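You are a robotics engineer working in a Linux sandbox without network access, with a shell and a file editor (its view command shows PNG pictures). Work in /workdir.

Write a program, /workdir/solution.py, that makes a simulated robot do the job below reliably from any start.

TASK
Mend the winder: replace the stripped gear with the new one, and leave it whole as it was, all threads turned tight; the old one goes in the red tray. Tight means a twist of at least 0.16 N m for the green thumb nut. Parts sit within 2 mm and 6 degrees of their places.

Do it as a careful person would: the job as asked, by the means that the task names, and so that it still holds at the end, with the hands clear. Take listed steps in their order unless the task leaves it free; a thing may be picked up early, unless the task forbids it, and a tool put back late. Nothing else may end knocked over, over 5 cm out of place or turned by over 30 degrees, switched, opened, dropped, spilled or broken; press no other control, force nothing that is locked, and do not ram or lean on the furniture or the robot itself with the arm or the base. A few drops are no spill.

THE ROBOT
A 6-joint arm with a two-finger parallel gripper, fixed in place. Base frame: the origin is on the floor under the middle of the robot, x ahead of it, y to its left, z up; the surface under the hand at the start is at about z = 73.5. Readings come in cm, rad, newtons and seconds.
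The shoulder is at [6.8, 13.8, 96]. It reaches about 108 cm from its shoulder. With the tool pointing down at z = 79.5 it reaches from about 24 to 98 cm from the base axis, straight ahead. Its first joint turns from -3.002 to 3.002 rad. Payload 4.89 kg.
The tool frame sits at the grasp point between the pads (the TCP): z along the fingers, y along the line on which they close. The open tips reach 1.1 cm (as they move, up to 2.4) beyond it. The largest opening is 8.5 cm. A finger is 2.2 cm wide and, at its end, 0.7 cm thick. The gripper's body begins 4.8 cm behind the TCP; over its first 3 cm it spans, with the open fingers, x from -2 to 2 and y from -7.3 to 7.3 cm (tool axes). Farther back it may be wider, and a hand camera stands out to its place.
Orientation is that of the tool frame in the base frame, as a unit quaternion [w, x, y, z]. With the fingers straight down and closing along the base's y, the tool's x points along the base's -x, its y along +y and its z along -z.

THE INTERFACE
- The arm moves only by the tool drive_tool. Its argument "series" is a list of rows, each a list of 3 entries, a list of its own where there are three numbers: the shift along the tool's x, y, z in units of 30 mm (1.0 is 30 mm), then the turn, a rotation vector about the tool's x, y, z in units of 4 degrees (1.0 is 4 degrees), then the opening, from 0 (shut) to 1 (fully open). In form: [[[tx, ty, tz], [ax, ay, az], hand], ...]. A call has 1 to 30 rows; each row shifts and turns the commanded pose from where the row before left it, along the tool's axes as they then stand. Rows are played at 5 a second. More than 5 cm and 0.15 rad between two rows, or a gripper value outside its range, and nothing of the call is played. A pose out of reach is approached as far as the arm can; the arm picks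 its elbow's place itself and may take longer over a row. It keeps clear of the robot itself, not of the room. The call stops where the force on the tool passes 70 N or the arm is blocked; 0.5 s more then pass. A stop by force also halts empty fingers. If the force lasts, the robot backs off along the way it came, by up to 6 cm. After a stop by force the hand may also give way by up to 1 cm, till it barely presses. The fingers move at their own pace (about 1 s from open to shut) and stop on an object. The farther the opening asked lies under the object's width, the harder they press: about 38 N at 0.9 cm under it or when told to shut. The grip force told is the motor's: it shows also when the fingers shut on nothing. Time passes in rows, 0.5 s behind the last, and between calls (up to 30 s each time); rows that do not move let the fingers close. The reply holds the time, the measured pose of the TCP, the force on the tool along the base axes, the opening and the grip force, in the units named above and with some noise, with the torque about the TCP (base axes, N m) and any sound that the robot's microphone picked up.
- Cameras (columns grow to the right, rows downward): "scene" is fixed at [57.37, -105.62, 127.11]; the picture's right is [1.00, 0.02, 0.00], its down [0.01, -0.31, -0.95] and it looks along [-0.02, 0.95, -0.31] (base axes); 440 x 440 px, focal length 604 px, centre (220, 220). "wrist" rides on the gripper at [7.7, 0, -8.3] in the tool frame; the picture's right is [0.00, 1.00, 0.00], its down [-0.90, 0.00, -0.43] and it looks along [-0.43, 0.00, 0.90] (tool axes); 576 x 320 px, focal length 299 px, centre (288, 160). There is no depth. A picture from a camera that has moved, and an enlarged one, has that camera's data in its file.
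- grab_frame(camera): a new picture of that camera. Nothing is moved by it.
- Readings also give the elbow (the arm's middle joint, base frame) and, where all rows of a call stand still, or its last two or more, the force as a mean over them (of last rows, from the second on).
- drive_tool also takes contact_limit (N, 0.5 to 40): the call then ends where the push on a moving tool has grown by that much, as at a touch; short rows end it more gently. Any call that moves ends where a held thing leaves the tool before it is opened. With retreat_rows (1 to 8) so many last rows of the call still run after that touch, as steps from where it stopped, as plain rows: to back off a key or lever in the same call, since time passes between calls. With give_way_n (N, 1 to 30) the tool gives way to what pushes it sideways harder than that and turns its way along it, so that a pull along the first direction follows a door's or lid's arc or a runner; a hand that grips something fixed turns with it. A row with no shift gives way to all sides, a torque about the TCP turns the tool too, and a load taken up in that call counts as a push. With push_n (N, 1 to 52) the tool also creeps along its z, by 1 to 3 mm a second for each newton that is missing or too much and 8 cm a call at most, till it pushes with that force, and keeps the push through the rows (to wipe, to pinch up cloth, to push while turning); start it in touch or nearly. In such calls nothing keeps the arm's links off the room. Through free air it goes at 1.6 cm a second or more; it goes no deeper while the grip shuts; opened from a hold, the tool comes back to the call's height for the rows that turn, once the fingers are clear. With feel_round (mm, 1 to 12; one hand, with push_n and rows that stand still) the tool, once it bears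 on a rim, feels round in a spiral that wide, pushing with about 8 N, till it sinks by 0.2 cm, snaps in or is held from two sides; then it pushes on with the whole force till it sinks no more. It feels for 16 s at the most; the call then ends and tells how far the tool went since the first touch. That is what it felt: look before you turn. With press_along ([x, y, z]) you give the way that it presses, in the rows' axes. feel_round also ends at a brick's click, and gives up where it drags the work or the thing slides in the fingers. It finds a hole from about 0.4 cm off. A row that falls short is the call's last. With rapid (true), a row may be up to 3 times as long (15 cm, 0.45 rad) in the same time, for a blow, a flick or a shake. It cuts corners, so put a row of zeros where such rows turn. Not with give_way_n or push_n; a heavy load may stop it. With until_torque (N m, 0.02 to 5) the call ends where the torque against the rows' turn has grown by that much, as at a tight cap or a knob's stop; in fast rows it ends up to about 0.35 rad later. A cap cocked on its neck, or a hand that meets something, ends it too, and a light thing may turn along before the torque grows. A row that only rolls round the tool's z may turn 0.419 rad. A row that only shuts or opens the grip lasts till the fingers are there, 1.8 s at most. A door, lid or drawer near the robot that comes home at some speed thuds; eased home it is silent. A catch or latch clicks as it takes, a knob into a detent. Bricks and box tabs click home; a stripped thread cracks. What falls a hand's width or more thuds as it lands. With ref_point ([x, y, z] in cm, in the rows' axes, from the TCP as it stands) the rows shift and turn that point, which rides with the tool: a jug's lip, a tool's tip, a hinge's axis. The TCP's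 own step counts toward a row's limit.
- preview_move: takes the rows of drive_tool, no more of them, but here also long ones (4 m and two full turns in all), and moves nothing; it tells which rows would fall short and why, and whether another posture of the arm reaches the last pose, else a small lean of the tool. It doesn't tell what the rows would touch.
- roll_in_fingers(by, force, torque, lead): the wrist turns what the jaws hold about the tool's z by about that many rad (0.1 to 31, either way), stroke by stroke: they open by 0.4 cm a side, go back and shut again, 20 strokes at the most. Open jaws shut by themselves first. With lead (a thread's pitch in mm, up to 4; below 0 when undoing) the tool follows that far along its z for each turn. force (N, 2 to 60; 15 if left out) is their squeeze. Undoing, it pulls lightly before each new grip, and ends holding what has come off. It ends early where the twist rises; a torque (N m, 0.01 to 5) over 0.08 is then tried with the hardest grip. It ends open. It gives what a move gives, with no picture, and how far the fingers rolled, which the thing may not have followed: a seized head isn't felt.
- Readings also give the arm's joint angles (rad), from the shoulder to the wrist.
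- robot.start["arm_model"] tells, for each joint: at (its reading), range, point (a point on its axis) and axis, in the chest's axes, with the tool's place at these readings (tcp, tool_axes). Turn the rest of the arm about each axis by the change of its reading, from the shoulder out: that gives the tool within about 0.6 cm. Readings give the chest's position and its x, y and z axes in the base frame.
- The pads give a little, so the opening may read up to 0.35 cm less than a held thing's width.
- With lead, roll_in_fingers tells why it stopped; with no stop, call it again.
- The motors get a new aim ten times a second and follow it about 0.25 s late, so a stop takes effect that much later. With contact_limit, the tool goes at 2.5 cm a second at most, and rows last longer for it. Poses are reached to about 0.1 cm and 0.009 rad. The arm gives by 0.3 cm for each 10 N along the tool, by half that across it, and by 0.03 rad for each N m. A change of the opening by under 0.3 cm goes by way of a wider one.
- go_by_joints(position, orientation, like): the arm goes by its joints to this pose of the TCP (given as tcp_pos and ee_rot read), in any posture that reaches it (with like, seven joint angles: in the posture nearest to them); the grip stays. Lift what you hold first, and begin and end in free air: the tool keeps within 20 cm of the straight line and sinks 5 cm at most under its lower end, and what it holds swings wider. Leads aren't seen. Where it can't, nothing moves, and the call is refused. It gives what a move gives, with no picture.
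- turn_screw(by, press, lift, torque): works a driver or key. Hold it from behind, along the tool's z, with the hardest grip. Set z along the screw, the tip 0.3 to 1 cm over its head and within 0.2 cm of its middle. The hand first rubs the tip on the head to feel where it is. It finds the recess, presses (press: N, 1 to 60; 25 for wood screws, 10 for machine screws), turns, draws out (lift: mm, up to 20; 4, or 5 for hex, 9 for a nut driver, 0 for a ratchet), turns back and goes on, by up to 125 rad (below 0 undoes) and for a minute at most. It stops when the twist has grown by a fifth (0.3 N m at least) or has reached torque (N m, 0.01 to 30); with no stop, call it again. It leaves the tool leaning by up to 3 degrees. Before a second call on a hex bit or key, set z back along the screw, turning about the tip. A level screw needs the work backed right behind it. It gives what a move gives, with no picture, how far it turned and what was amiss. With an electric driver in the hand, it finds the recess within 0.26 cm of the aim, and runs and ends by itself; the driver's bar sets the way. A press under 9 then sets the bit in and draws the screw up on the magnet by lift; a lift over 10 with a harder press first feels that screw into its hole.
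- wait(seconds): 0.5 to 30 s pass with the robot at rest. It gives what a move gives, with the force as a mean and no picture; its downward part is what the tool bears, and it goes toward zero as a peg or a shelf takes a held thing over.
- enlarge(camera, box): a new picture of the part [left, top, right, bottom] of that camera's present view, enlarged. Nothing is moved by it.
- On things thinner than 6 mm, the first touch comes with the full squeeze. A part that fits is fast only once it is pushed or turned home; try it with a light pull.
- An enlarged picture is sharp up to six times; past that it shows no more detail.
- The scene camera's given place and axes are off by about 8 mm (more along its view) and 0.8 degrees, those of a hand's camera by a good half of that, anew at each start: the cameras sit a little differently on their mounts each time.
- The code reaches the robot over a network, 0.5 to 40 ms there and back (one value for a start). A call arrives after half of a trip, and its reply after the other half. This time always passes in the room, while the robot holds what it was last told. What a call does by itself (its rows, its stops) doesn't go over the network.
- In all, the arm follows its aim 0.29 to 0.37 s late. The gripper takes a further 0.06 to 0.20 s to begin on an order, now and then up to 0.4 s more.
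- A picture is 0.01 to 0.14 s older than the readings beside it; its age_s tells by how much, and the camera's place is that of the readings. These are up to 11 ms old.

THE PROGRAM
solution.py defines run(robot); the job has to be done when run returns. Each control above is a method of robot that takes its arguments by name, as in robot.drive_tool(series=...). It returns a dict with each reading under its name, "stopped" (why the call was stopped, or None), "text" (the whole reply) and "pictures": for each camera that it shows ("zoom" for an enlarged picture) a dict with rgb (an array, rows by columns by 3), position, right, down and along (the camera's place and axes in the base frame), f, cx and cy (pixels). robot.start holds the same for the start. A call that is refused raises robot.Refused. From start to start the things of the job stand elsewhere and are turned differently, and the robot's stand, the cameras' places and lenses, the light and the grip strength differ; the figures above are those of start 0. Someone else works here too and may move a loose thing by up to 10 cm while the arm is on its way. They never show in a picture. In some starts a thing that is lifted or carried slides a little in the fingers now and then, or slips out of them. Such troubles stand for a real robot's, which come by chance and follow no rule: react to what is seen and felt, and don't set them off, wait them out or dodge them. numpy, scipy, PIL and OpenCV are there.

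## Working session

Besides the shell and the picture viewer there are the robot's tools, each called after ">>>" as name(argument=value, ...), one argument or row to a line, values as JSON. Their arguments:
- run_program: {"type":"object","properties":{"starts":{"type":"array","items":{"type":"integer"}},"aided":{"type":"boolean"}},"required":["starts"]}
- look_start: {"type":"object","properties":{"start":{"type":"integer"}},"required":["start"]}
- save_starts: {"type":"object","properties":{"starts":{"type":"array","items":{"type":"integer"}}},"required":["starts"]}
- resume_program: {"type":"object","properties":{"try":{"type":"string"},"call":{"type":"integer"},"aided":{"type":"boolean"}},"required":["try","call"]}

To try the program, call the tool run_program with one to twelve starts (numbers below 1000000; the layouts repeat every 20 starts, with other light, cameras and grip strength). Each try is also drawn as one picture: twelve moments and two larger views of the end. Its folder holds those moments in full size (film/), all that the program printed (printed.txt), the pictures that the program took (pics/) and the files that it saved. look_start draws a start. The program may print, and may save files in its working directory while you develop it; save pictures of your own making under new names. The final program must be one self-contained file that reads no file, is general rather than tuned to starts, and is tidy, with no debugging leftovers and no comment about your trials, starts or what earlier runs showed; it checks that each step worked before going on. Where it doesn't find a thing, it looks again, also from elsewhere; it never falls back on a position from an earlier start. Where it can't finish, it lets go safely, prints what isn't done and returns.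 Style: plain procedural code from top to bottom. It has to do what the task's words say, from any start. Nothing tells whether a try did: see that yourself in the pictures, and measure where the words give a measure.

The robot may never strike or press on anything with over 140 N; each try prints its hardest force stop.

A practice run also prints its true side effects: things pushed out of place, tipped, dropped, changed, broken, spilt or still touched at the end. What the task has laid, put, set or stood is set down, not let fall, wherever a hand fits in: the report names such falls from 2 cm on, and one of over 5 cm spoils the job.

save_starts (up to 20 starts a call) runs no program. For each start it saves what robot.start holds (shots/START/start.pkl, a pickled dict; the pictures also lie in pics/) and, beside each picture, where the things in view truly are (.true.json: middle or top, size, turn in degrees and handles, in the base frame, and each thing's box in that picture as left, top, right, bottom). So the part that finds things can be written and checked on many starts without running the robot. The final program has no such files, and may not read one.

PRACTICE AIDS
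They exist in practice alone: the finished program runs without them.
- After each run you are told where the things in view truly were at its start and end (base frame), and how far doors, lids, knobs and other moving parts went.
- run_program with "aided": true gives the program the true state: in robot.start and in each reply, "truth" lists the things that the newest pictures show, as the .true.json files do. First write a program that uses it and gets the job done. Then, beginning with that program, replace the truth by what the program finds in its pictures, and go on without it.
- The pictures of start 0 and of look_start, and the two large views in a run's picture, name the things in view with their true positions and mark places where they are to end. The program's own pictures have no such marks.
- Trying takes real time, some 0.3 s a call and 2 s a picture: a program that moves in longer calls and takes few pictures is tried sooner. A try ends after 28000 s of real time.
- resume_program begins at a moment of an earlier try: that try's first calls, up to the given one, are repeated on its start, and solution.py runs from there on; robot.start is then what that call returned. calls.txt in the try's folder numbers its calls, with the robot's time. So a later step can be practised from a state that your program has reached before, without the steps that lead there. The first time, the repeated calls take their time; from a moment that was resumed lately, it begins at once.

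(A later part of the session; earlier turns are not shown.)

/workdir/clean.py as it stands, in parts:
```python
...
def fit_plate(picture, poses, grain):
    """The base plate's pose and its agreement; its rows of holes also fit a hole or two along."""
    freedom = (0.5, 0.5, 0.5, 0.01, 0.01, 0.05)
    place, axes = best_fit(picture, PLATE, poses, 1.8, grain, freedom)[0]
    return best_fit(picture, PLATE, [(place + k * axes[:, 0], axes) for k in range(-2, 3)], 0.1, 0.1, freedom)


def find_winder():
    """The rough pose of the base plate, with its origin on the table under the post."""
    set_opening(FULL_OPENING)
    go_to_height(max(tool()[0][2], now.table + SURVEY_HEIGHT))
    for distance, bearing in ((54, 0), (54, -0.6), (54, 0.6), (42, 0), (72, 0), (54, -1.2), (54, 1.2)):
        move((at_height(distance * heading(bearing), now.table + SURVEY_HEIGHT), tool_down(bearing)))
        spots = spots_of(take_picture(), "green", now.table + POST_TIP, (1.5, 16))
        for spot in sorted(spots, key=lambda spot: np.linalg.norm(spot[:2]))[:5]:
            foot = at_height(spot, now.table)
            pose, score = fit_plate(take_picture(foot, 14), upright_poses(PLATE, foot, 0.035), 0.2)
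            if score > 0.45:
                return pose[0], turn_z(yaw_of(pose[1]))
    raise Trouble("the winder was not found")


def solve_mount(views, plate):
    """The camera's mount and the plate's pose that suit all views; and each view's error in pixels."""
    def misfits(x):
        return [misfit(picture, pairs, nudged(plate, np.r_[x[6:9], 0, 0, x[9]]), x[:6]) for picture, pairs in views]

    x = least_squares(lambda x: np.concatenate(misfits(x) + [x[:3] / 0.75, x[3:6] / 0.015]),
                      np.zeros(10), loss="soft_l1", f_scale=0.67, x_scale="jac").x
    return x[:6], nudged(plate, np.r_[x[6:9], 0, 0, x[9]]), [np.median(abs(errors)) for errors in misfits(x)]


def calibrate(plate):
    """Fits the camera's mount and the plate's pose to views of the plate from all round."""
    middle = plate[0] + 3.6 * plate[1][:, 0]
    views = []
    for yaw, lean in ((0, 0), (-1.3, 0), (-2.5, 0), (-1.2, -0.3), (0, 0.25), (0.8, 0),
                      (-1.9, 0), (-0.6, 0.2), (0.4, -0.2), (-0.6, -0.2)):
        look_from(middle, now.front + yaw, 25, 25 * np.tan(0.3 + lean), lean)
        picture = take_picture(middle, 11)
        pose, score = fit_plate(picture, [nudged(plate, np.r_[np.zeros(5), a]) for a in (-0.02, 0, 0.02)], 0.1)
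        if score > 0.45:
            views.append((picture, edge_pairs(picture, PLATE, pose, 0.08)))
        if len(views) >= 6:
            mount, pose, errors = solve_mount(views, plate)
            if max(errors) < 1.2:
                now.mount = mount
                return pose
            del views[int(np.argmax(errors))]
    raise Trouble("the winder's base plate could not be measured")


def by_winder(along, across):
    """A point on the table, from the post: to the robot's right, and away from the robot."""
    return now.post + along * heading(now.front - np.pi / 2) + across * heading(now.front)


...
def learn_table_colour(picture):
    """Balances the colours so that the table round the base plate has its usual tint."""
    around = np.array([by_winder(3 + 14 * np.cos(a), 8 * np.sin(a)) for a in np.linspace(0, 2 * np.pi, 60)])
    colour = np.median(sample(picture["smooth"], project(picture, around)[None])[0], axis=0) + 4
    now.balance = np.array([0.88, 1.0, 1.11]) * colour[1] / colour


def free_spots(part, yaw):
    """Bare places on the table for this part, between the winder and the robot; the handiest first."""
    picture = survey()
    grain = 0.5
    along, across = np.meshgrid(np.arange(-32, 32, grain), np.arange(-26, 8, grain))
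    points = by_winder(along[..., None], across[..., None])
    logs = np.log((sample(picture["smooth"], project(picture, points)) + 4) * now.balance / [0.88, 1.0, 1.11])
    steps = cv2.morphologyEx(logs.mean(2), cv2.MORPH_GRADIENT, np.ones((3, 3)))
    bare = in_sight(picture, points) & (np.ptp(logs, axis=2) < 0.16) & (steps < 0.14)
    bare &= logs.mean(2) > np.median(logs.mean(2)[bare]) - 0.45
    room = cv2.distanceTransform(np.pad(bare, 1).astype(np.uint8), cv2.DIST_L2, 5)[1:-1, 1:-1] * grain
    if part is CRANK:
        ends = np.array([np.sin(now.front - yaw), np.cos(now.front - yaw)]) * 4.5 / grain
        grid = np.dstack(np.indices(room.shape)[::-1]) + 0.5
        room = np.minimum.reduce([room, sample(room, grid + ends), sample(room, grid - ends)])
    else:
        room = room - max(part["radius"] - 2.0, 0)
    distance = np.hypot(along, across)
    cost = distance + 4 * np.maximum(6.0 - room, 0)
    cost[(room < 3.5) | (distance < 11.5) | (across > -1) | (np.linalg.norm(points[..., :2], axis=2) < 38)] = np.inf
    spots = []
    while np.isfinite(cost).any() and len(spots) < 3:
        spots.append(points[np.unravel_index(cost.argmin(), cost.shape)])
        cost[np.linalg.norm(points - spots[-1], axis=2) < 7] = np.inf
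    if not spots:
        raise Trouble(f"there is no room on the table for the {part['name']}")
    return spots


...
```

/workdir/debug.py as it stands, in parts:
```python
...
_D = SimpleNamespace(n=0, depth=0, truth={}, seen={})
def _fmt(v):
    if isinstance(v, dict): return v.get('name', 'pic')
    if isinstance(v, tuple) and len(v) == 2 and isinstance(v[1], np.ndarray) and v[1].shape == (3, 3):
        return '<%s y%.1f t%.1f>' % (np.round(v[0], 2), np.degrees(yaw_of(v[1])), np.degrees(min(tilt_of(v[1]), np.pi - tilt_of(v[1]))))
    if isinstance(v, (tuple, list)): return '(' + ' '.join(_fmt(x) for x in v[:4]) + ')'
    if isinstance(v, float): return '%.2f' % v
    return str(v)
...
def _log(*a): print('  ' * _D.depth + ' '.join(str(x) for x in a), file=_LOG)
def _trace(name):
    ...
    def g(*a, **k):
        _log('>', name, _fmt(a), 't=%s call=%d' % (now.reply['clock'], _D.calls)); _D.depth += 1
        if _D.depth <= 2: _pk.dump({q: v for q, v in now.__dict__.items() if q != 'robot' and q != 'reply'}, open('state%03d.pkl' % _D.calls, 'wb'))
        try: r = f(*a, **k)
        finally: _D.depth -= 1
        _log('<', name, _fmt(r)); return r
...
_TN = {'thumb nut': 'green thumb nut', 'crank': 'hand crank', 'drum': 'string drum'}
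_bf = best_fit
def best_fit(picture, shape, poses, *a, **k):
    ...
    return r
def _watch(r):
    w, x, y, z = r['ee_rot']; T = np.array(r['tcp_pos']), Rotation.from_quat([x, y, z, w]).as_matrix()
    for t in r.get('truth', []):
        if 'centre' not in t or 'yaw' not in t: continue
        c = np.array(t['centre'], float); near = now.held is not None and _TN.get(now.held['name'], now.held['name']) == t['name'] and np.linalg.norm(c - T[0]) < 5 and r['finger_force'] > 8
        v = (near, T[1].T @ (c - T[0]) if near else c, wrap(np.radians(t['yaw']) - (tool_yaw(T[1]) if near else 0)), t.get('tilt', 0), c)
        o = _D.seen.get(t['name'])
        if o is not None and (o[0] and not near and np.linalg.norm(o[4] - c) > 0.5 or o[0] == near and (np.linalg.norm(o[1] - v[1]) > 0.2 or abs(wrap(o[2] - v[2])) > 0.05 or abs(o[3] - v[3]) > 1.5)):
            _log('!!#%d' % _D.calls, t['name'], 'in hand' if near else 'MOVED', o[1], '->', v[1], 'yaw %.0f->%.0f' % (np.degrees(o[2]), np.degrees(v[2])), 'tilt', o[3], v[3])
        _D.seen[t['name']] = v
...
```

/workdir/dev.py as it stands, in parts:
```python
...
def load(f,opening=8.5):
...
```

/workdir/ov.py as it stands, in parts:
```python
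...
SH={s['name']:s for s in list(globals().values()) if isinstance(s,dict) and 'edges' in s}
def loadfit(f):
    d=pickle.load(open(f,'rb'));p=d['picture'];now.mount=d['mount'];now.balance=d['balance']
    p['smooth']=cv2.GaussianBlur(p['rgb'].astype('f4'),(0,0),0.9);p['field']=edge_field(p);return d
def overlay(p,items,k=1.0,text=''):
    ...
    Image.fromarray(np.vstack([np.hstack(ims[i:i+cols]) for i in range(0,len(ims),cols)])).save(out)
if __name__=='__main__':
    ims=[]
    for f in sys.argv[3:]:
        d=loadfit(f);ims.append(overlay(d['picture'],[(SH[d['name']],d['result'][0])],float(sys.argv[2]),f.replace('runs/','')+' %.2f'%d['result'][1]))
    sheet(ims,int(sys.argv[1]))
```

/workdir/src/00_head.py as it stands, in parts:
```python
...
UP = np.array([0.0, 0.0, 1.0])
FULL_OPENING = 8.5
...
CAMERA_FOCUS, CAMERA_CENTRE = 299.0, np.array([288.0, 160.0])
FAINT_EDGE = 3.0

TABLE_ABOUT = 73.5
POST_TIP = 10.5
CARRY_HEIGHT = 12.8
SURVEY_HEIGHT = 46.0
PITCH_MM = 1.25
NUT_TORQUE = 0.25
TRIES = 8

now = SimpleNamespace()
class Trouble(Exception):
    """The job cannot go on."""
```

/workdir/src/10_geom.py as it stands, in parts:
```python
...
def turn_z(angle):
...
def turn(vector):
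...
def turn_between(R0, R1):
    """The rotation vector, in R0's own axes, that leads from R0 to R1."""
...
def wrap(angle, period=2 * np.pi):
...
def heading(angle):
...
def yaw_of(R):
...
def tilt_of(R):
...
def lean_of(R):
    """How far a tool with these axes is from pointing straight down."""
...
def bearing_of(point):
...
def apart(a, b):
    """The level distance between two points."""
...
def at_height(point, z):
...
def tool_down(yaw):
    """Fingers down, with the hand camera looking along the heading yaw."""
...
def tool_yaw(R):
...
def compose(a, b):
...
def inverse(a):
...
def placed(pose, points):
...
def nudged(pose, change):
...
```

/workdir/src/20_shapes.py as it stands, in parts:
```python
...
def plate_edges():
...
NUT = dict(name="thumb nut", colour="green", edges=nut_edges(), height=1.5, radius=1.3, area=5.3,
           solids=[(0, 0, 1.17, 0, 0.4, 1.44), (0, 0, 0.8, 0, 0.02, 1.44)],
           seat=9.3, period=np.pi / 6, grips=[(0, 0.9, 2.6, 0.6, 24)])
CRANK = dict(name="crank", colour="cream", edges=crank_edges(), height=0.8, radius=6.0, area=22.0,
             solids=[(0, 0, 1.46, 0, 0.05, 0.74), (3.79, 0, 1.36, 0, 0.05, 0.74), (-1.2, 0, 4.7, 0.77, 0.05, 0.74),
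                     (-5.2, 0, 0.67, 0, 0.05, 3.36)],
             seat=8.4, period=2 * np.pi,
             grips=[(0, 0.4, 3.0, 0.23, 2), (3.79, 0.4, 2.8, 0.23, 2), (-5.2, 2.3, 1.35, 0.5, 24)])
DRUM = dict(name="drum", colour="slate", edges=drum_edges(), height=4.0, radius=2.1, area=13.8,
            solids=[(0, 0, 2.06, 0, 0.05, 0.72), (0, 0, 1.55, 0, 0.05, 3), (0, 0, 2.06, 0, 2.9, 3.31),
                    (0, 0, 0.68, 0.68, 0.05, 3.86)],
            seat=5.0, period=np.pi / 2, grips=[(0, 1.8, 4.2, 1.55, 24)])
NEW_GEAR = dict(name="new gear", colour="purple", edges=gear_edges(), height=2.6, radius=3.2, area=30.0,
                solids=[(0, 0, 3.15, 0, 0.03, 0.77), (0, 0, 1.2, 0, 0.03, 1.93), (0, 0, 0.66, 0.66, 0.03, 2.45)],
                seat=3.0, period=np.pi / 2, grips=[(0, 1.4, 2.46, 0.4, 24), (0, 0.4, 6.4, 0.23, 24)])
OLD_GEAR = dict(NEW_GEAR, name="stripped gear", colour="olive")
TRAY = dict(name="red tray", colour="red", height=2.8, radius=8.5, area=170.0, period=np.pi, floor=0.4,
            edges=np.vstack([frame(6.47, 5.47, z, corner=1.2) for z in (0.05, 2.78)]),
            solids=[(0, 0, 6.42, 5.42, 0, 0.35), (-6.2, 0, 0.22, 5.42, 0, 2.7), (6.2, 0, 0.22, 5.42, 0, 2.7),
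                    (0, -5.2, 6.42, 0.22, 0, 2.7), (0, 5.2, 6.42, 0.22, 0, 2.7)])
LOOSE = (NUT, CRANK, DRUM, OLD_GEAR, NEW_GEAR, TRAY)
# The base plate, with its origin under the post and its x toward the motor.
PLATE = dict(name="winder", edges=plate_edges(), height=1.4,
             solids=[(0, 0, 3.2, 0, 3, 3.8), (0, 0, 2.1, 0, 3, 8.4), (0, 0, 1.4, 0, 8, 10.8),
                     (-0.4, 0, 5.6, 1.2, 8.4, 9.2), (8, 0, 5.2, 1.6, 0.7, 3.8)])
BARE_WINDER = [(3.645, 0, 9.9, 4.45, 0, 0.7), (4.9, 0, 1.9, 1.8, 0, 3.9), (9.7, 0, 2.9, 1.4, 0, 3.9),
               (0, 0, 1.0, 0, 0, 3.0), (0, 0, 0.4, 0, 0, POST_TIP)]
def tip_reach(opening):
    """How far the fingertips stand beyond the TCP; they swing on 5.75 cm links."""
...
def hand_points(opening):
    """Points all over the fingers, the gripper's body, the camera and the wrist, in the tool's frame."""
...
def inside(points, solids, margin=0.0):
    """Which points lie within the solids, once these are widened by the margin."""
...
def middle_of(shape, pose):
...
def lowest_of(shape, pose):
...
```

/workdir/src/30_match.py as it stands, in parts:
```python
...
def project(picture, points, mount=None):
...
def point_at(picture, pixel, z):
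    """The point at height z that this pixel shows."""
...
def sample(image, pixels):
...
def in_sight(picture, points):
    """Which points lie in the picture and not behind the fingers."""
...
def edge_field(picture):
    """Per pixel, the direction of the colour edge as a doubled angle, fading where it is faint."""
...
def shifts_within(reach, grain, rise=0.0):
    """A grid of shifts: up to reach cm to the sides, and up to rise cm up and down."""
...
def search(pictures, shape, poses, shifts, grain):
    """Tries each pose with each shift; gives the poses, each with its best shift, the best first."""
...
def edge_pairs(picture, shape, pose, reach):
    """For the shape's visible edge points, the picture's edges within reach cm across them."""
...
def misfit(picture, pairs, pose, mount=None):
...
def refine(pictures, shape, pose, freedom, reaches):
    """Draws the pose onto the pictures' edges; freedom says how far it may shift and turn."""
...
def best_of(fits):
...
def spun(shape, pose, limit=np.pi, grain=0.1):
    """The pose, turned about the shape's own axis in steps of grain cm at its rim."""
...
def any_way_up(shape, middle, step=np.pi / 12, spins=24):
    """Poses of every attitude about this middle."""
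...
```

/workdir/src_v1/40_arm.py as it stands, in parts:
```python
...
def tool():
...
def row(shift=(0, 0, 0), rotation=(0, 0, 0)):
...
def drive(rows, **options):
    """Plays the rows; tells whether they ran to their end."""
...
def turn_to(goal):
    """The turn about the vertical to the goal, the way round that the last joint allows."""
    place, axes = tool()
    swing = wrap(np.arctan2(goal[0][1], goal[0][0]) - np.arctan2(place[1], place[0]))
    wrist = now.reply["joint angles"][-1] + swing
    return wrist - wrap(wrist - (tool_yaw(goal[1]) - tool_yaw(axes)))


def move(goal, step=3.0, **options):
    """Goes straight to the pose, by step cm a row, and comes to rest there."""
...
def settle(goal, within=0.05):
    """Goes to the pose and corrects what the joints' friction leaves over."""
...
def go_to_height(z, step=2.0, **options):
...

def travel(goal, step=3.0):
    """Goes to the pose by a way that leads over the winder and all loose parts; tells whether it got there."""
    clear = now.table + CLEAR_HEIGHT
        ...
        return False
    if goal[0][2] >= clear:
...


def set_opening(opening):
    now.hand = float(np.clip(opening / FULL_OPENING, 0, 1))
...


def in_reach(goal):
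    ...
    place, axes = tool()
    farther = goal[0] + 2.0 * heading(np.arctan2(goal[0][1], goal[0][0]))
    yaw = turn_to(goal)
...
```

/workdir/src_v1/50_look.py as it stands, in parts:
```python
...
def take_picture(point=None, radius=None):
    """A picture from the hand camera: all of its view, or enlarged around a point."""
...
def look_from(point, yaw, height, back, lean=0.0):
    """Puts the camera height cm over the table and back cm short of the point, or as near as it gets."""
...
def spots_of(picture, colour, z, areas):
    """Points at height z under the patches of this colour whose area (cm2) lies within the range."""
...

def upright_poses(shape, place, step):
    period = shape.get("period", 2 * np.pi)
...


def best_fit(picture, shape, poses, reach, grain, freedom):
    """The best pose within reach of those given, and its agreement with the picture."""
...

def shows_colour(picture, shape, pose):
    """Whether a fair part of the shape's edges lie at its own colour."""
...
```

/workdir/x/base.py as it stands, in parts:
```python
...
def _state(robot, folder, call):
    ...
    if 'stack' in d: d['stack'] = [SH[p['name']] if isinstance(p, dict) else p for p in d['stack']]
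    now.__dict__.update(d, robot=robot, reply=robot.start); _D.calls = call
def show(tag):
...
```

```bash
cd /workdir && sed -i 's/(4.9, 0, 1.9, 1.8, 0, 3.9), (9.7, 0, 2.9, 1.4, 0, 3.9)/(4.9, 0, 1.9, 1.8, 0, 4.1), (9.7, 0, 2.9, 1.4, 0, 4.4)/' src/20_shapes.py && python3 - <<'E'
s=open('/workdir/src/40_arm.py').read()
a=s.index('def travel');b=s.index('def set_opening')
s=s[:a]+'''def hang_of(axes):
    """How far the fingers, and what they hold, reach below the TCP with the tool turned so."""
    return 3.2 if now.held is None else max(2.4, -lowest_of(now.held, compose((np.zeros(3), axes), now.grip)))


def travel(goal, step=3.0):
    """Goes to the pose by a way that leads over the winder and all loose parts; tells whether it got there."""
    clear = now.table + CARRY_HEIGHT + max(hang_of(tool()[1]), hang_of(goal[1]))
    if tool()[0][2] < clear - 0.4 and not go_to_height(clear, step):
        return False
    if goal[0][2] >= clear:
        return move(goal, step)
    return move((at_height(goal[0], clear), goal[1]), step) and move(goal, 1.0, contact_limit=10)


'''+s[b:]
s=s.replace("swing = wrap(np.arctan2(goal[0][1], goal[0][0]) - np.arctan2(place[1], place[0]))","swing = wrap(bearing_of(goal[0]) - bearing_of(place))")
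s=s.replace("heading(np.arctan2(goal[0][1], goal[0][0]))","heading(bearing_of(goal[0]))")
open('/workdir/src/40_arm.py','w').write(s)

s=open('/workdir/src/50_look.py').read()
a=s.index('def upright_poses');b=s.index('def shows_colour')
s=s[:a]+s[b:]
open('/workdir/src/50_look.py','w').write(s)
s=open('/workdir/src/20_shapes.py').read()
s=s.replace('PLATE = dict(name="winder", edges=plate_edges(), height=1.4,','PLATE = dict(name="winder", edges=plate_edges(), height=1.4, radius=10.0, period=2 * np.pi,')
open('/workdir/src/20_shapes.py','w').write(s)
E
cat > src/60_winder.py <<'E'
# ---------------------------------------------------------------- the winder and the table

def fit_plate(picture, poses, grain):
    """The base plate's pose and its agreement; its rows of holes also fit a hole or two along."""
    freedom = (0.5, 0.5, 0.5, 0.01, 0.01, 0.05)
    place, axes = best_fit([picture], PLATE, poses, 2.0, grain, freedom)[0]
    return best_fit([picture], PLATE, [(place + k * axes[:, 0], axes) for k in range(-2, 3)], 0.1, 0.1, freedom)


def find_winder():
    """The rough pose of the base plate, with its origin on the table under the post."""
    height = now.table + SURVEY_HEIGHT - 7
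    set_opening(FULL_OPENING)
    go_to_height(max(tool()[0][2], height))
    for distance, bearing in ((54, 0), (54, -0.6), (54, 0.6), (42, 0), (72, 0), (54, -1.2), (54, 1.2)):
        move((at_height(distance * heading(bearing), height), tool_down(bearing)))
        spots = spots_of(take_picture(), NUT["colour"], now.table + POST_TIP, (1.5, 16))
        for spot in sorted(spots, key=lambda spot: np.linalg.norm(spot[:2]))[:5]:
            foot = at_height(spot, now.table)
            pose, score = fit_plate(take_picture(foot, 14), spun(PLATE, (foot, np.eye(3)), grain=0.35), 0.2)
            if score > 0.45:
                return pose[0], turn_z(yaw_of(pose[1]))
    raise Trouble("the winder was not found")


def solve_mount(views, plate):
    """The camera's mount and the plate's pose that suit all views; and each view's error in pixels."""
    def misfits(x):
        return [misfit(picture, pairs, nudged(plate, np.r_[x[6:9], 0, 0, x[9]]), x[:6]) for picture, pairs in views]

    x = least_squares(lambda x: np.concatenate(misfits(x) + [x[:3] / 0.75, x[3:6] / 0.015]),
                      np.zeros(10), loss="soft_l1", f_scale=0.67, x_scale="jac").x
    return x[:6], nudged(plate, np.r_[x[6:9], 0, 0, x[9]]), [np.median(abs(errors)) for errors in misfits(x)]


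def calibrate(plate):
    """Fits the camera's mount and the plate's pose to views of the plate from all round."""
    middle = plate[0] + 3.6 * plate[1][:, 0]
    views = []
    for yaw, lean in ((0, 0), (-1.3, 0), (-2.5, 0), (-1.2, -0.3), (0, 0.25), (0.8, 0),
                      (-1.9, 0), (-0.6, 0.2), (0.4, -0.2), (-0.6, -0.2)):
        look_from(middle, now.front + yaw, 25, 25 * np.tan(0.3 + lean), lean)
        picture = take_picture(middle, 11)
        pose, score = fit_plate(picture, spun(PLATE, plate, 0.03, 0.2), 0.1)
        if score > 0.45:
            views.append((picture, edge_pairs(picture, PLATE, pose, 0.08)))
        if len(views) >= 6:
            mount, pose, errors = solve_mount(views, plate)
            if max(errors) < 1.2:
                now.mount = mount
                return pose
            del views[int(np.argmax(errors))]
    raise Trouble("the winder's base plate could not be measured")


def by_winder(along, across):
    """A point on the table, from the post: to the robot's right, and away from the robot."""
    return now.post + along * heading(now.front - np.pi / 2) + across * heading(now.front)


def behind_post(points):
    return (points - now.post) @ heading(now.front)


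def seat_of(part):
    return now.post + part["seat"] * UP, turn_z(now.key)


def survey():
    """Takes a new picture of the winder and the table round it."""
    set_opening(FULL_OPENING)
    look_from(now.post, now.front, SURVEY_HEIGHT, 21)
    now.overview = take_picture()


def learn_table_colour():
    """Balances the colours so that the table round the base plate has its usual tint."""
    around = np.array([by_winder(3 + 14 * np.cos(a), 8 * np.sin(a)) for a in np.linspace(0, 2 * np.pi, 60)])
    colour = np.median(sample(now.overview["smooth"], project(now.overview, around)[None])[0], axis=0) + 4
    now.balance = TABLE_TINT * colour[1] / colour


def free_spots(part):
    """Bare places on the table for this part, between the winder and the robot; the handiest first."""
    picture, grain = now.overview, 0.5
    along, across = np.meshgrid(np.arange(-32, 32, grain), np.arange(-26, 8, grain))
    points = by_winder(along[..., None], across[..., None])
    logs = np.log((sample(picture["smooth"], project(picture, points)) + 4) * now.balance / TABLE_TINT)
    steps = cv2.morphologyEx(logs.mean(2), cv2.MORPH_GRADIENT, np.ones((3, 3)))
    bare = in_sight(picture, points) & (np.ptp(logs, axis=2) < 0.16) & (steps < 0.14)
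    bare &= logs.mean(2) > np.median(logs.mean(2)[bare]) - 0.45
    room = cv2.distanceTransform(np.pad(bare, 1).astype(np.uint8), cv2.DIST_L2, 5)[1:-1, 1:-1] * grain
    if part is CRANK:
        grid = np.dstack(np.indices(room.shape)[::-1]) + 0.5
        room = np.minimum.reduce([sample(room, grid + [end / grain, 0]) for end in (-4.5, 0, 4.5)])
    else:
        room = room - max(part["radius"] - 2.0, 0)
    distance = np.hypot(along, across)
    cost = distance + 4 * np.maximum(6.0 - room, 0)
    cost[(room < 3.0) | (distance < 11.5) | (across > -1) | (np.linalg.norm(points[..., :2], axis=2) < 38)] = np.inf
    spots = []
    while np.isfinite(cost).any() and len(spots) < 4:
        spots.append(points[np.unravel_index(cost.argmin(), cost.shape)])
        cost[np.linalg.norm(points - spots[-1], axis=2) < 7] = np.inf
    return spots


E
cat > src/65_find.py <<'E'
# ---------------------------------------------------------------- finding the loose things

LEVEL = (0.3, 0.3, 1e-4, 1e-5, 1e-5, 0.1)
ANY_WAY = (0.4, 0.4, 0.4, 0.15, 0.15, 0.15)
IN_FINGERS = (0.15, 0.15, 0.15, 0.02, 0.02, 0.1)
ON_POST = (0.02, 0.02, 0.3, 0.01, 0.01, 0.1)


def at_rest(pose):
    """The measured pose, set right on the table or on the post where it is all but there."""
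    place, upright = pose[0], turn_z(yaw_of(pose[1]))
    if tilt_of(pose[1]) > 0.07:
        return pose
    if abs(place[2] - now.table) < 0.3:
        return at_height(place, now.table), upright
    return at_height(now.post, place[2]) if apart(place, now.post) < 0.4 else place, upright


def fit_upright(pictures, shape, middle):
    """The best fit of the shape standing about this middle."""
    grain = 0.12 if shape["radius"] < 4 else 0.2
    poses = spun(shape, (middle - UP * shape["height"] / 2, np.eye(3)), grain=1.2 * grain)
    return best_fit(pictures, shape, poses, 1.2 + 0.25 * shape["radius"], grain, ANY_WAY, rise=1.2)


def fit_tumbled(pictures, shape, middle):
    """The best fit of the shape lying any way up about this middle."""
    grain = 0.08 + 0.05 * shape["radius"]
    thinned = dict(shape, edges=shape["edges"][::len(shape["edges"]) // 300 + 1])
    shifts = shifts_within(1.4 + 0.25 * shape["radius"], grain, 1.2)
    tried, fits = [], []
    for pose in search(pictures, thinned, any_way_up(shape, middle), shifts, grain):
        side = pose[1][:, 0] if shape is CRANK else 0.0
        if all(np.linalg.norm(pose[1][:, 2] + side - other) > 0.3 for other in tried):
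            tried.append(pose[1][:, 2] + side)
            pose = refine(pictures, shape, pose, np.array(ANY_WAY), (2 * grain, 1.5 * grain, grain))
            fits.append(best_fit(pictures, shape, spun(shape, pose, 0.8), 0.15, 0.1, ANY_WAY, 0.15, 2))
        if len(fits) == 12:
            break
    return best_of(fits)


def look_closer(shape, picture, spot):
    """The pose of the thing that the picture shows at the spot, from two more views; None if it is not there."""
    pixel = project(picture, spot)
    middles = [point_at(picture, pixel, now.table + shape["height"] / 2 + lift) for lift in (0.8, 3.2, 5.6, 8.0, 10.0)]
    middles[1:] = [middle for middle in middles[1:] if shape is not TRAY and apart(middle, now.post) < 16 - (middle[2] - now.table)]
    aim, yaw = np.mean(middles, axis=0), bearing_of(middles[0])
    pictures = []
    for side in (10, -10):
        look_from(aim + side * heading(yaw + np.pi / 2), yaw, SURVEY_HEIGHT - 7, 14)
        pictures.append(take_picture(aim, shape["radius"] + 1.2 + 0.6 * len(middles)))
    best = best_of(fit_upright(pictures, shape, middle) for middle in middles)
    for middle in middles:
        if best[1] < SURE and shape is not TRAY:
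            best = best_of([best, fit_tumbled(pictures, shape, middle)])
    return at_rest(best[0]) if best[1] > LIKELY and shows_colour(pictures[0], shape, best[0]) else None


def locate(shape):
    """Finds the thing: first in a view of the whole winder, then in views from elsewhere."""
    near = now.places.get(shape["name"], [now.post])[0]
    areas = 0.2 * shape["area"], 2.6 * shape["area"]
    survey()
    picture = now.overview
    for point, yaw in ((None, 0), (near, -1.2), (by_winder(20, -6), -0.5), (by_winder(-15, -6), 0.3),
                       (by_winder(5, -22), 0), (by_winder(30, 5), -1.2)):
        if point is not None:
            look_from(point, now.front + yaw, SURVEY_HEIGHT - 4, 16)
            picture = take_picture()
        spots = spots_of(picture, shape["colour"], now.table + shape["height"] / 2, areas)
        for spot in sorted(spots, key=lambda spot: apart(spot, near))[:3]:
            pose = look_closer(shape, picture, spot)
            if pose is not None:
                now.places[shape["name"]] = pose
                return pose
    raise Trouble(f"the {shape['name']} was not found")


def look_again(shape, reach):
    """Measures the thing's place anew from where the hand is; tells whether it is still there."""
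    pose = now.places[shape["name"]]
    picture = take_picture(middle_of(shape, pose), 0.6 * shape["radius"] + reach + 1.5)
    poses = [nudged(pose, np.r_[np.zeros(5), a]) for a in (-0.06, -0.03, 0, 0.03, 0.06)]
    pose, score = best_fit([picture], shape, poses, reach, 0.12 * reach, LEVEL)
    if score > 0.38:
        now.places[shape["name"]] = pose
    return score > 0.38


def is_seated(part):
    """Whether the part is seen on the post, at its own height and turned as it was."""
    seat = seat_of(part)
    set_opening(FULL_OPENING)
    look_from(now.post, now.front, 25, 10)
    picture = take_picture(middle_of(part, seat), 0.7 * part["radius"] + 1.5)
    pose, score = best_fit([picture], part, spun(part, seat), 0.3, 0.08, ON_POST, rise=0.9)
    turned = abs(wrap(yaw_of(pose[1]) - now.key, part["period"]))
    return (score > 0.4 and shows_colour(picture, part, pose) and abs(pose[0][2] - seat[0][2]) < 0.2
            and (part is NUT or turned < 0.07))


E
cat > src/70_plan.py <<'E'
# ---------------------------------------------------------------- choosing where the hand goes

def is_clear(pose, opening, part):
    """Whether the hand, at this pose, keeps off the table, the winder, the other things and what stands behind."""
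    points = placed(pose, hand_points(opening))
    heights = points[:, 2] - now.table
    if heights.min() < 0.05 or (behind_post(points) - 0.3 * heights).max() > max(behind_post(pose[0]), 1) + 9:
        return False
    others = [(now.places[shape["name"]], shape["solids"]) for shape in LOOSE
              if shape is not part and shape["name"] in now.places]
    return not any(inside(placed(inverse(at), points), solids, 0.25).any()
                   for at, solids in others + [((now.post, turn_z(now.key)), BARE_WINDER)])


def awkwardness(axes):
    """Grows as the tool turns its camera from the robot's side, or leans toward the robot."""
    return 0.03 * abs(wrap(tool_yaw(axes) - now.facing)) + 0.1 * max(0.0, -axes[:, 2] @ heading(now.facing))


def first_in_reach(ways):
    """The first of these ways whose tool pose the arm can reach; None if there is none."""
    failed = []
    for way in ways:
        wrist = way.pose[0] - 25 * way.pose[1][:, 2]
        if all(np.linalg.norm(wrist - other) > 4 for other in failed):
            if in_reach(way.pose):
                return way
            failed.append(wrist)
    return None


def plan_grasp(part):
    """A way to grip the part as it lies: the usual one, or else the one that lets the hand right it best."""
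    at = now.places[part["name"]]
    ways = []
    for rank, (x, z, width, depth, sides) in enumerate(part["grips"]):
        for side, pitch in product(np.arange(sides) * 2 * np.pi / sides, np.arange(-12, 12) * np.pi / 12):
            axes = at[1] @ tool_down(side) @ turn([0, pitch, 0])
            if lean_of(axes) > MOST_LEAN:
                continue
            cost = pitch ** 2 + lean_of(axes) ** 2 + 2 * axes[2, 1] ** 2 + awkwardness(axes) + 0.2 * bool(pitch or rank)
            for aside, share, penalty in ((0, 1, 0), (0, 0.6, 0.05), (0.6, 0.6, 0.1), (-0.6, 0.6, 0.1)):
                place = placed(at, np.array([x, 0, z])) + axes @ [aside, 0, share * depth - tip_reach(width)]
                ways.append(SimpleNamespace(pose=(place, axes), width=width, opening=min(width + 2, FULL_OPENING),
                                            cost=cost + penalty + 0.1 * rank))

    def fits(way):
        return all(is_clear(way.pose, opening, part)
                   and not inside(placed(compose(inverse(at), way.pose), hand_points(opening)), part["solids"]).any()
                   for opening in (way.width + 0.3, way.opening))

    return first_in_reach(filter(fits, sorted(ways, key=lambda way: way.cost)))


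def plan_release(part, spot):
    """A way to stand the held part on the spot, as upright as the hand allows."""
    ways = []
    for yaw in now.key + np.arange(0, 2 * np.pi, np.pi if part is CRANK else np.pi / 12):
        along = (turn_z(yaw) @ now.grip[1].T)[:, 2]
        hinge, slant = heading(bearing_of(along) + np.pi / 2), np.arccos(np.clip(-along[2], -1, 1))
        for lean in np.arange(min(slant, MOST_LEAN), -0.01, -0.06):
            axes = turn(hinge * (slant - lean)) @ turn_z(yaw)
            place = spot - at_height(middle_of(part, (0, axes)), lowest_of(part, (0, axes)))
            pose = tool_for((place, axes))
            ways.append(SimpleNamespace(pose=pose, cost=10 * (slant - lean) + awkwardness(pose[1])))
    return first_in_reach(way for way in sorted(ways, key=lambda way: way.cost)
                          if all(is_clear(way.pose, min(now.width + more, FULL_OPENING), part) for more in (0, 1.6)))


E
rm src/70_parts.py
cat > src/80_parts.py <<'E'
# ---------------------------------------------------------------- handling the parts

def holding():
    return now.held is not None and abs(now.reply["opening"] - now.width) < 0.4 and now.reply["finger_force"] > 8


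def held_pose():
    return compose(tool(), now.grip)


def tool_for(pose):
    """The tool's pose that brings the held part to this pose."""
    return compose(pose, inverse(now.grip))


def over_seat(part):
    return held_pose()[0][2] - seat_of(part)[0][2]


def track():
    """Notes where the held part is now; tells whether it is still held."""
    if now.held is not None:
        now.places[now.held["name"]] = held_pose()
    return holding()


def let_go():
    """Opens the fingers a little and rises clear."""
    set_opening(max(now.reply["opening"], now.width) + 1.6)
    now.held = None
    go_to_height(max(tool()[0][2] + 2, now.table + CARRY_HEIGHT + 3.2), 1.5, contact_limit=20)


def grip(part):
    """Comes down on the part, looks once more, and shuts the fingers on it; tells whether they hold it."""
    way = plan_grasp(part)
    if way is None:
        raise Trouble(f"the fingers cannot get at the {part['name']}")
    at = now.places[part["name"]]
    on_part = compose(inverse(at), way.pose)
    forward = way.pose[1][:, 2]
    short = tip_reach(way.width) + 1.2 - ((placed(at, part["edges"][:, :3]) - way.pose[0]) @ forward).min()
    now.width = way.width
    set_opening(way.opening)
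    if not travel((way.pose[0] - short * forward, way.pose[1])):
        return False
    if apart(at[0], now.post) > 0.01 and not look_again(part, 0.5):
        return False
    at = now.places[part["name"]]
    place, axes = compose(at, on_part)
    settle((place - short * forward, axes), 0.12)
    if move((place - 0.15 * forward, axes), 0.4, contact_limit=6):
        settle((place, axes))
    elif (place - tool()[0]) @ forward < 0.7:
        move((tool()[0] - 0.12 * forward, axes), 0.1)
    else:
        return False
    set_opening(way.width - 1.2)
    now.held, now.grip = part, compose(inverse(tool()), at)
    now.grip[0][1] = inverse(on_part)[0][1]
    return holding()


def lift():
    """Raises the held part until it is clear of the winder; tells whether it came along."""
    rise = now.table + CARRY_HEIGHT - lowest_of(now.held, held_pose())
    return go_to_height(tool()[0][2] + max(rise, 0), 0.5, contact_limit=20) and holding()


def look_at_held(part):
    """Measures how the part sits in the fingers; tells whether it is there and well held."""
    if not holding():
        return False
    picture = take_picture(middle_of(part, held_pose()), 0.6 * part["radius"] + 2.0)
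    poses = spun(part, compose(picture["tool"], now.grip), 0.8 if part is not CRANK else 0.5, 0.08)
    fit, score = best_fit([picture], part, poses, 0.42, 0.06, IN_FINGERS)
    if score < 0.5:
        pads = placed(picture["tool"], np.array([0, 0, 1.5]))
        swings = [turn(picture["tool"][1][:, 1] * a) for a in np.arange(-0.32, 0.33, 0.08)]
        poses = [(pads + R @ (place - pads), R @ axes) for R in swings for place, axes in poses[::2]]
        fit, score = best_of([(fit, score), best_fit([picture], part, poses, 0.7, 0.1, IN_FINGERS, rise=0.5)])
    if score < 0.35:
        return False
    now.grip = compose(inverse(picture["tool"]), fit)
    return True


def hangs_true(part):
    """Whether the held part is upright in its usual grip."""
    return (now.width == part["grips"][0][2] and lean_of(now.grip[1]) < 0.12
            and np.linalg.norm(now.grip[0][:2]) < (0.25 if part is NUT else 0.7))


def put_down(part, spots):
    """Lowers the held part on the first spot that will do and lets go; tells whether it stands upright there."""
    for spot in spots:
        way = plan_release(part, spot) if holding() else None
        if way is None:
            continue
        place, axes = way.pose
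        if travel((place + 1.2 * UP, axes), 2.0) and holding():
            move((place - 1.2 * UP, axes), 0.08, contact_limit=4)
        if track() and tool()[0][2] < place[2] + 0.8:
            pose = held_pose()
            now.places[part["name"]] = at_height(pose[0], spot[2]), pose[1]
            let_go()
            return tilt_of(pose[1]) < 0.12
    if holding():
        raise Trouble(f"there is no room to set the {part['name']} down")
    let_go()
    return False


def fetch(part):
    """Picks the part up; tells whether it hangs true. If it doesn't, it is set down again, righted."""
    if not (grip(part) and lift()):
        let_go()
        return False
    if hangs_true(part) and look_at_held(part) and hangs_true(part):
        return True
    put_down(part, free_spots(part))
    return False


def bring_over_post(part, yaw):
    """Holds the part upright just over the post's tip; tells whether it is still well held."""
    move(tool_for((now.post + CARRY_HEIGHT * UP, turn_z(yaw))), 2.0)
    for _ in range(4):
        before = now.grip
        if not (track() and look_at_held(part) and hangs_true(part)):
            return False
        moved = np.linalg.norm(before[0] - now.grip[0]) + 2 * np.linalg.norm(turn_between(before[1], now.grip[1]))
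        settle(tool_for((now.post + (POST_TIP + 0.8) * UP, turn_z(yaw))), 0.04)
        if moved < 0.12:
            break
    return True


def twist_held(angle, rise=0.0):
    place, axes = held_pose()
    move(tool_for((place + rise * UP, turn_z(angle) @ axes)), 0.1)


def slide_onto_post(part):
    """Lowers the held part down the post, feeling past what catches; tells whether it got to its seat."""
    yaw = now.key if part is CRANK else yaw_of(tool_down(now.facing) @ now.grip[1])
    if not bring_over_post(part, yaw + wrap(now.key - yaw, part["period"])):
        return False
    for twist in (0, 0, 0.05, -0.1, 0.15, -0.2):
        if twist:
            twist_held(twist, 0.15)
        go_to_height(tool()[0][2] - over_seat(part) - 0.3, 0.2, contact_limit=5)
        if holding() and over_seat(part) > 0.3:
            drive([row()] * 10, push_n=8, feel_round=3)
        if holding() and over_seat(part) > 0.3 and look_at_held(part):
            twist_held(wrap(now.key - yaw_of(held_pose()[1]), part["period"]), 0.15)
        if not holding() or over_seat(part) < 0.3:
            break
    if not (holding() and over_seat(part) < 0.3):
        return False
    if look_at_held(part) and abs(error := wrap(now.key - yaw_of(held_pose()[1]), part["period"])) > 0.025:
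        twist_held(error)
    return holding()


def roll_nut(direction, **options):
    """Turns the nut with the fingers for as long as one call lasts."""
    now.reply = now.robot.roll_in_fingers(by=31 * direction, lead=PITCH_MM * direction, **options)


def unscrew_nut():
    """Turns the nut off its thread; tells whether it is in the fingers then."""
    if not grip(NUT):
        return False
    for _ in range(6):
        roll_nut(-1, force=30)
        if holding() or now.reply["opening"] < 1:
            break
    return holding()


def screw_on_nut():
    """Sets the held nut on the post's tip and turns it home; tells whether it got tight."""
    if not bring_over_post(NUT, yaw_of(tool_down(now.facing) @ now.grip[1])):
        return False
    go_to_height(tool()[0][2] - 1.4, 0.08, contact_limit=4)
    drive([row()] * 6, push_n=4)
    for _ in range(2):
        if holding() and held_pose()[0][2] > now.table + POST_TIP - 0.25:
            drive([row()] * 10, push_n=6, feel_round=3)
    if not (track() and held_pose()[0][2] < now.table + POST_TIP - 0.25):
        return False
    now.held = None
    for _ in range(6):
        roll_nut(1, force=20, torque=NUT_TORQUE)
        if now.reply["stopped"]:
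            break
    return "rose to the torque" in (now.reply["stopped"] or "")


E
cat > src/90_run.py <<'E'
# ---------------------------------------------------------------- the job

def measure_winder():
    plate = find_winder()
    bearing = bearing_of(plate[0])
    now.front = bearing + wrap(yaw_of(plate[1]) + np.pi / 2 - bearing, np.pi)
    now.facing = (now.front + bearing) / 2
    plate = calibrate(plate)
    now.post, now.table, now.key = plate[0], plate[0][2], yaw_of(plate[1])
    now.places = {part["name"]: seat_of(part) for part in (OLD_GEAR, DRUM, CRANK, NUT)}
    survey()
    learn_table_colour()


def run(robot):
    now.__dict__.update(robot=robot, reply=robot.start, hand=1.0, held=None, width=0.0, mount=np.zeros(6),
                        balance=np.ones(3), table=TABLE_ABOUT, places={})
    measure_winder()
E
python3 - <<'E'
s=open('/workdir/src/00_head.py').read()
s=s.replace("FAINT_EDGE = 3.0\n","FAINT_EDGE = 3.0\nLIKELY, SURE = 0.45, 0.62\nTABLE_TINT = np.array([0.88, 1.0, 1.11])\n").replace("TRIES = 8","MOST_LEAN = 0.9\nTRIES = 8")
open('/workdir/src/00_head.py','w').write(s)
s=open('/workdir/debug.py').read()
a=s.index('_bf = best_fit');b=s.index('def _watch')
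s=s[:a]+'''_D.quiet = 0
def _strip(p): return {q: v for q, v in p.items() if q not in ('smooth', 'field')}
def _true(shape):
    tr = _D.truth.get(_TN.get(shape['name'], shape['name']))
    return tr, 'TRUE %s foot %s y%s t%s' % (tr['centre'], tr['foot_top_z'][0], tr['yaw'], tr['tilt']) if tr else ''
def _logged(name):
    f = globals()[name]
    def g(pictures, shape, *a, **k):
        t = _time.time(); _D.quiet += 1
        try: r = f(pictures, shape, *a, **k)
        finally: _D.quiet -= 1
        if _D.quiet: return r
        _D.n += 1; tr, words = _true(shape)
        _log('fit%03d' % _D.n, name[4:] if name != 'best_fit' else '', shape['name'], _fmt(r[0]), 'score %.2f' % r[1], '%.1fs' % (_time.time() - t), words)
        _pk.dump(dict(pictures=[_strip(p) for p in pictures], fn=name, name=shape['name'], a=a if name != 'best_fit' or len(a[0]) < 200 else None, k=k, result=r, mount=now.mount, balance=now.balance,
                      truth=tr, table=now.table, post=getattr(now, 'post', None)), open('fit%03d.pkl' % _D.n, 'wb'))
        return r
    globals()[name] = g
for _n in ('best_fit', 'fit_upright', 'fit_tumbled'): _logged(_n)
'''+s[b:]
s=s.replace("    if isinstance(v, float): return '%.2f' % v","    if isinstance(v, SimpleNamespace): return 'way %s lean %.0f cost %.2f w %s' % (_fmt(v.pose), np.degrees(lean_of(v.pose[1])), v.cost, getattr(v, 'width', ''))\n    if isinstance(v, float): return '%.2f' % v")
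s=s.replace("np.degrees(min(tilt_of(v[1]), np.pi - tilt_of(v[1])))","np.degrees(tilt_of(v[1]))")
s=s.replace("if _D.depth <= 2: _pk.dump({q: v for q, v in now.__dict__.items() if q != 'robot' and q != 'reply'}","if _D.depth <= 2: _pk.dump({q: _strip(v) if q == 'overview' else v for q, v in now.__dict__.items() if q != 'robot' and q != 'reply'}")
s=s.replace("if 'centre' not in t or 'yaw' not in t: continue","if 'centre' not in t or 'yaw' not in t or t['name'] == 'wheelset': continue")
open('/workdir/debug.py','w').write(s)
s=open('/workdir/build.sh').read()
import re
s=re.sub(r"TRACE='[^']*'","TRACE='measure_winder take_off_nut is_seated find_winder calibrate locate look_closer grip fetch put_down plan_grasp plan_release look_at_held slide_onto_post unscrew_nut screw_on_nut bring_over_post take_off put_on put_in_tray put_on_nut check_all give_up'",s)
open('/workdir/build.sh','w').write(s)
s=open('/workdir/x/base.py').read()
s=s.replace("    now.__dict__.update(d,","    if 'overview' in d:\n        p = d['overview']; p['smooth'] = cv2.GaussianBlur(p['rgb'].astype('f4'), (0, 0), 0.9); p['field'] = edge_field(p)\n    now.__dict__.update(d,")
open('/workdir/x/base.py','w').write(s)
s=open('/workdir/ov.py').read()
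s=s.replace("""    d=pickle.load(open(f,'rb'));p=d['picture'];now.mount=d['mount'];now.balance=d['balance']
    p['smooth']=cv2.GaussianBlur(p['rgb'].astype('f4'),(0,0),0.9);p['field']=edge_field(p);return d""","""    d=pickle.load(open(f,'rb'));d.setdefault('pictures',[d.get('picture')]);now.mount=d['mount'];now.balance=d['balance'];now.table=d.get('table',73.5);now.post=d.get('post')
    for p in d['pictures']: p['smooth']=cv2.GaussianBlur(p['rgb'].astype('f4'),(0,0),0.9);p['field']=edge_field(p)
    return d""")
s=s.replace("d=loadfit(f);ims.append(overlay(d['picture'],[(SH[d['name']],d['result'][0])],float(sys.argv[2]),f.replace('runs/','')+' %.2f'%d['result'][1]))","d=loadfit(f);ims+=[overlay(p,[(SH[d['name']],d['result'][0])],float(sys.argv[2]),f.replace('runs/','')+' %.2f'%d['result'][1]) for p in d['pictures']]")
open('/workdir/ov.py','w').write(s)
E
./build.sh && cat > t_plan.py <<'E'
exec(open('/workdir/ov.py').read().split("if __name__")[0])
import time
now.table=73.5;now.post=np.array([60,0,73.5]);now.key=-np.pi/4;now.front=np.pi/4;now.facing=np.pi/8;now.held=None
in_reach=lambda p:True
def rep(part):
    t=time.time();w=plan_grasp(part)
    if w is None: print(part['name'],'NONE');return
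    at=now.places[part['name']];g=compose(inverse(w.pose),at)
    now.grip=g;now.width=w.width
    r=plan_release(part,by_winder(0,-13))
    print(part['name'],'tilt %.0f'%np.degrees(tilt_of(at[1])),'w',w.width,'cost %.2f'%w.cost,'lean %.0f yaw %.0f slant %.0f'%tuple(np.degrees([lean_of(w.pose[1]),tool_yaw(w.pose[1]),lean_of(g[1])])),g[0],hangs_true(part),
      '| release', None if r is None else 'lean %.0f yaw %.0f tilt %.0f'%tuple(np.degrees([lean_of(r.pose[1]),tool_yaw(r.pose[1]),tilt_of(compose(r.pose,g)[1])])),'%.1fs'%(time.time()-t))
now.places={p['name']:seat_of(p) for p in (OLD_GEAR,DRUM,CRANK,NUT)}
for p in (NUT,CRANK,DRUM,OLD_GEAR): rep(p); del now.places[p['name']]
def lying(part,rx,ry,u=5,v=-10,yaw=0.3):
    R=turn_z(yaw)@turn([np.radians(rx),np.radians(ry),0]);p=by_winder(u,v);p=p-UP*(lowest_of(part,(0,R)));now.places={part['name']:(p,R)};rep(part)
for part,cases in ((NUT,[(0,0),(90,0),(180,0)]),(DRUM,[(0,0),(15,0),(90,0),(157,0),(180,0)]),(NEW_GEAR,[(0,0),(10,0),(35,0),(145,0)]),(CRANK,[(0,0),(0,10),(15,0),(90,0),(103,0),(0,164),(0,196)])):
    for c in cases:
        for yaw in (0.3,2.0): lying(part,*c,yaw=yaw)
for part in (NUT,DRUM,NEW_GEAR,CRANK):
    now.places={part['name']:(by_winder(7,-4.9-part['radius']*0-(part['radius'] if part is not CRANK else 1.6)),turn_z(now.key))};rep(part)
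E
python3 t_plan.py
```

```text
thumb nut tilt 0 w 2.6 cost 0.00 lean 0 yaw 30 slant 0 [0.    0.    2.701] True | release lean 0 yaw 30 tilt 0 0.1s
crank tilt 0 w 3.0 cost 0.04 lean 0 yaw -45 slant 0 [0.    0.    2.541] True | release lean 0 yaw -45 tilt 0 0.1s
drum tilt 0 w 4.2 cost 0.00 lean 0 yaw 30 slant 0 [0.    0.    2.487] True | release lean 0 yaw 30 tilt 0 0.1s
stripped gear tilt 0 w 2.46 cost 0.00 lean 0 yaw 30 slant 0 [0.   0.   3.41] True | release lean 0 yaw 30 tilt 0 0.2s
thumb nut tilt 0 w 2.6 cost 0.00 lean 0 yaw 17 slant 0 [0.    0.    2.701] True | release lean 0 yaw 15 tilt 0 0.1s
thumb nut tilt 0 w 2.6 cost 0.00 lean 0 yaw 25 slant 0 [0.    0.    2.701] True | release lean 0 yaw 30 tilt 0 0.1s
thumb nut tilt 90 w 2.6 cost 1.53 lean 45 yaw 107 slant 45 [-0.636  0.     2.677] False | release lean 31 yaw 105 tilt 14 0.3s
thumb nut tilt 90 w 2.6 cost 1.62 lean 30 yaw 25 slant 60 [0.779 0.    2.251] False | release lean 28 yaw 15 tilt 32 0.5s
thumb nut tilt 180 w 2.6 cost 8.66 lean 15 yaw 17 slant 165 [0.367 0.    1.172] False | release lean 28 yaw -60 tilt 137 1.1s
thumb nut tilt 180 w 2.6 cost 8.66 lean 15 yaw 25 slant 165 [0.367 0.    1.172] False | release lean 28 yaw -60 tilt 137 1.1s
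drum tilt 0 w 4.2 cost 0.00 lean 0 yaw 17 slant 0 [0.    0.    2.487] True | release lean 0 yaw 15 tilt 0 0.1s
drum tilt 0 w 4.2 cost 0.00 lean 0 yaw 25 slant 0 [0.    0.    2.487] True | release lean 0 yaw 30 tilt 0 0.1s
drum tilt 15 w 4.2 cost 0.11 lean 15 yaw 107 slant 0 [-0.    -0.     2.487] True | release lean 0 yaw 30 tilt 0 0.1s
drum tilt 15 w 4.2 cost 0.10 lean 15 yaw 25 slant 0 [0.    0.    2.487] True | release lean 0 yaw 30 tilt 0 0.1s
drum tilt 90 w 4.2 cost 1.48 lean 45 yaw 107 slant 45 [-1.273  0.     1.96 ] False | release lean 35 yaw 105 tilt 10 0.2s
drum tilt 90 w 4.2 cost 1.62 lean 30 yaw 25 slant 60 [1.559 0.    1.587] False | release lean 48 yaw 15 tilt 12 0.2s
drum tilt 157 w 4.2 cost 5.05 lean 37 yaw 107 slant 120 [-1.559 -0.    -0.213] False | release lean 52 yaw 120 tilt 68 0.2s
drum tilt 157 w 4.2 cost 5.06 lean 37 yaw 25 slant 120 [ 1.559  0.    -0.213] False | release lean 52 yaw 15 tilt 68 0.2s
drum tilt 180 w 4.2 cost 6.37 lean 45 yaw 17 slant 135 [-1.273  0.    -0.586] False | release lean 52 yaw -75 tilt 83 0.2s
drum tilt 180 w 4.2 cost 6.37 lean 45 yaw 25 slant 135 [-1.273  0.    -0.586] False | release lean 52 yaw -75 tilt 83 0.2s
new gear tilt 0 w 2.46 cost 0.00 lean 0 yaw 17 slant 0 [0.   0.   3.41] True | release lean 0 yaw 15 tilt 0 0.2s
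new gear tilt 0 w 2.46 cost 0.00 lean 0 yaw 25 slant 0 [0.   0.   3.41] True | release lean 0 yaw 30 tilt 0 0.2s
new gear tilt 10 w 2.46 cost 0.07 lean 10 yaw 92 slant 0 [0.   0.   3.41] True | release lean 0 yaw 30 tilt 0 0.2s
new gear tilt 10 w 2.46 cost 0.05 lean 10 yaw 25 slant 0 [-0.    0.    3.41] True | release lean 0 yaw 30 tilt 0 0.2s
new gear tilt 35 w 2.46 cost 0.42 lean 35 yaw 107 slant 0 [ 0.   -0.    3.41] True | release lean 0 yaw 30 tilt 0 0.2s
new gear tilt 35 w 2.46 cost 0.43 lean 35 yaw 25 slant 0 [-0.    0.    3.41] True | release lean 0 yaw 30 tilt 0 0.1s
new gear tilt 145 w 6.4 cost 4.19 lean 40 yaw 107 slant 105 [-0.386  0.     1.469] False | release lean 52 yaw 120 tilt 53 0.3s
new gear tilt 145 w 6.4 cost 4.21 lean 40 yaw 25 slant 105 [ 0.386 -0.     1.469] False | release lean 52 yaw 15 tilt 53 0.3s
crank tilt 0 w 3.0 cost 0.00 lean 0 yaw 17 slant 0 [0.    0.    2.541] True | release lean 0 yaw -45 tilt 0 0.1s
crank tilt 0 w 1.35 cost 0.40 lean 0 yaw 25 slant 0 [0.    5.2   4.249] False | release lean 0 yaw 45 tilt 0 0.2s
crank tilt 10 w 3.0 cost 0.05 lean 10 yaw 17 slant 0 [0.    0.    2.541] True | release lean 0 yaw -45 tilt 0 0.1s
crank tilt 10 w 3.0 cost 0.32 lean 5 yaw -65 slant 15 [-0.104  0.     2.527] False | release lean 12 yaw -45 tilt 3 0.1s
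crank tilt 15 w 1.35 cost 0.51 lean 15 yaw 107 slant 0 [ 0.    -5.2    4.249] False | release lean 0 yaw 45 tilt 0 0.1s
crank tilt 15 w 1.35 cost 0.47 lean 0 yaw 25 slant 15 [0.595 5.2   4.17 ] False | release lean 15 yaw 45 tilt 0 0.1s
crank tilt 90 w 1.35 cost 1.68 lean 45 yaw 107 slant 45 [-1.626 -5.2    3.575] False | release lean 45 yaw 45 tilt 0 0.1s
crank tilt 90 w 1.35 cost 1.71 lean 45 yaw 25 slant 45 [1.626 5.2   3.575] False | release lean 45 yaw 45 tilt 0 0.1s
crank tilt 103 w 1.35 cost 2.40 lean 28 yaw 107 slant 75 [-2.222 -5.2    2.544] False | release lean 52 yaw -135 tilt 23 0.1s
crank tilt 103 w 1.35 cost 2.40 lean 28 yaw 25 slant 75 [2.222 5.2   2.544] False | release lean 52 yaw 45 tilt 23 0.1s
crank tilt 164 w 3.0 cost 5.25 lean 44 yaw 17 slant 120 [0.346 0.    1.941] False | release lean 52 yaw -45 tilt 68 0.1s
crank tilt 164 w 1.35 cost 5.49 lean 45 yaw -51 slant 120 [-4.503 -1.346  5.349] False | release lean 52 yaw 120 tilt 68 0.2s
crank tilt 164 w 3.0 cost 5.18 lean 44 yaw 17 slant 120 [-0.346  0.     1.941] False | release lean 52 yaw 135 tilt 68 0.1s
crank tilt 164 w 3.0 cost 5.22 lean 44 yaw -65 slant 120 [0.346 0.    1.941] False | release lean 52 yaw -45 tilt 68 0.1s
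thumb nut tilt 0 w 2.6 cost 0.01 lean 0 yaw 45 slant 0 [0.    0.    2.701] True | release lean 0 yaw 30 tilt 0 0.1s
drum tilt 0 w 4.2 cost 0.00 lean 0 yaw 30 slant 0 [0.    0.    2.487] True | release lean 0 yaw 30 tilt 0 0.1s
new gear tilt 0 w 2.46 cost 0.00 lean 0 yaw 30 slant 0 [0.   0.   3.41] True | release lean 0 yaw 30 tilt 0 0.2s
crank tilt 0 w 1.35 cost 0.40 lean 0 yaw 15 slant 0 [-2.6   -4.503  4.249] False | release lean 0 yaw 15 tilt 0 0.1s
```

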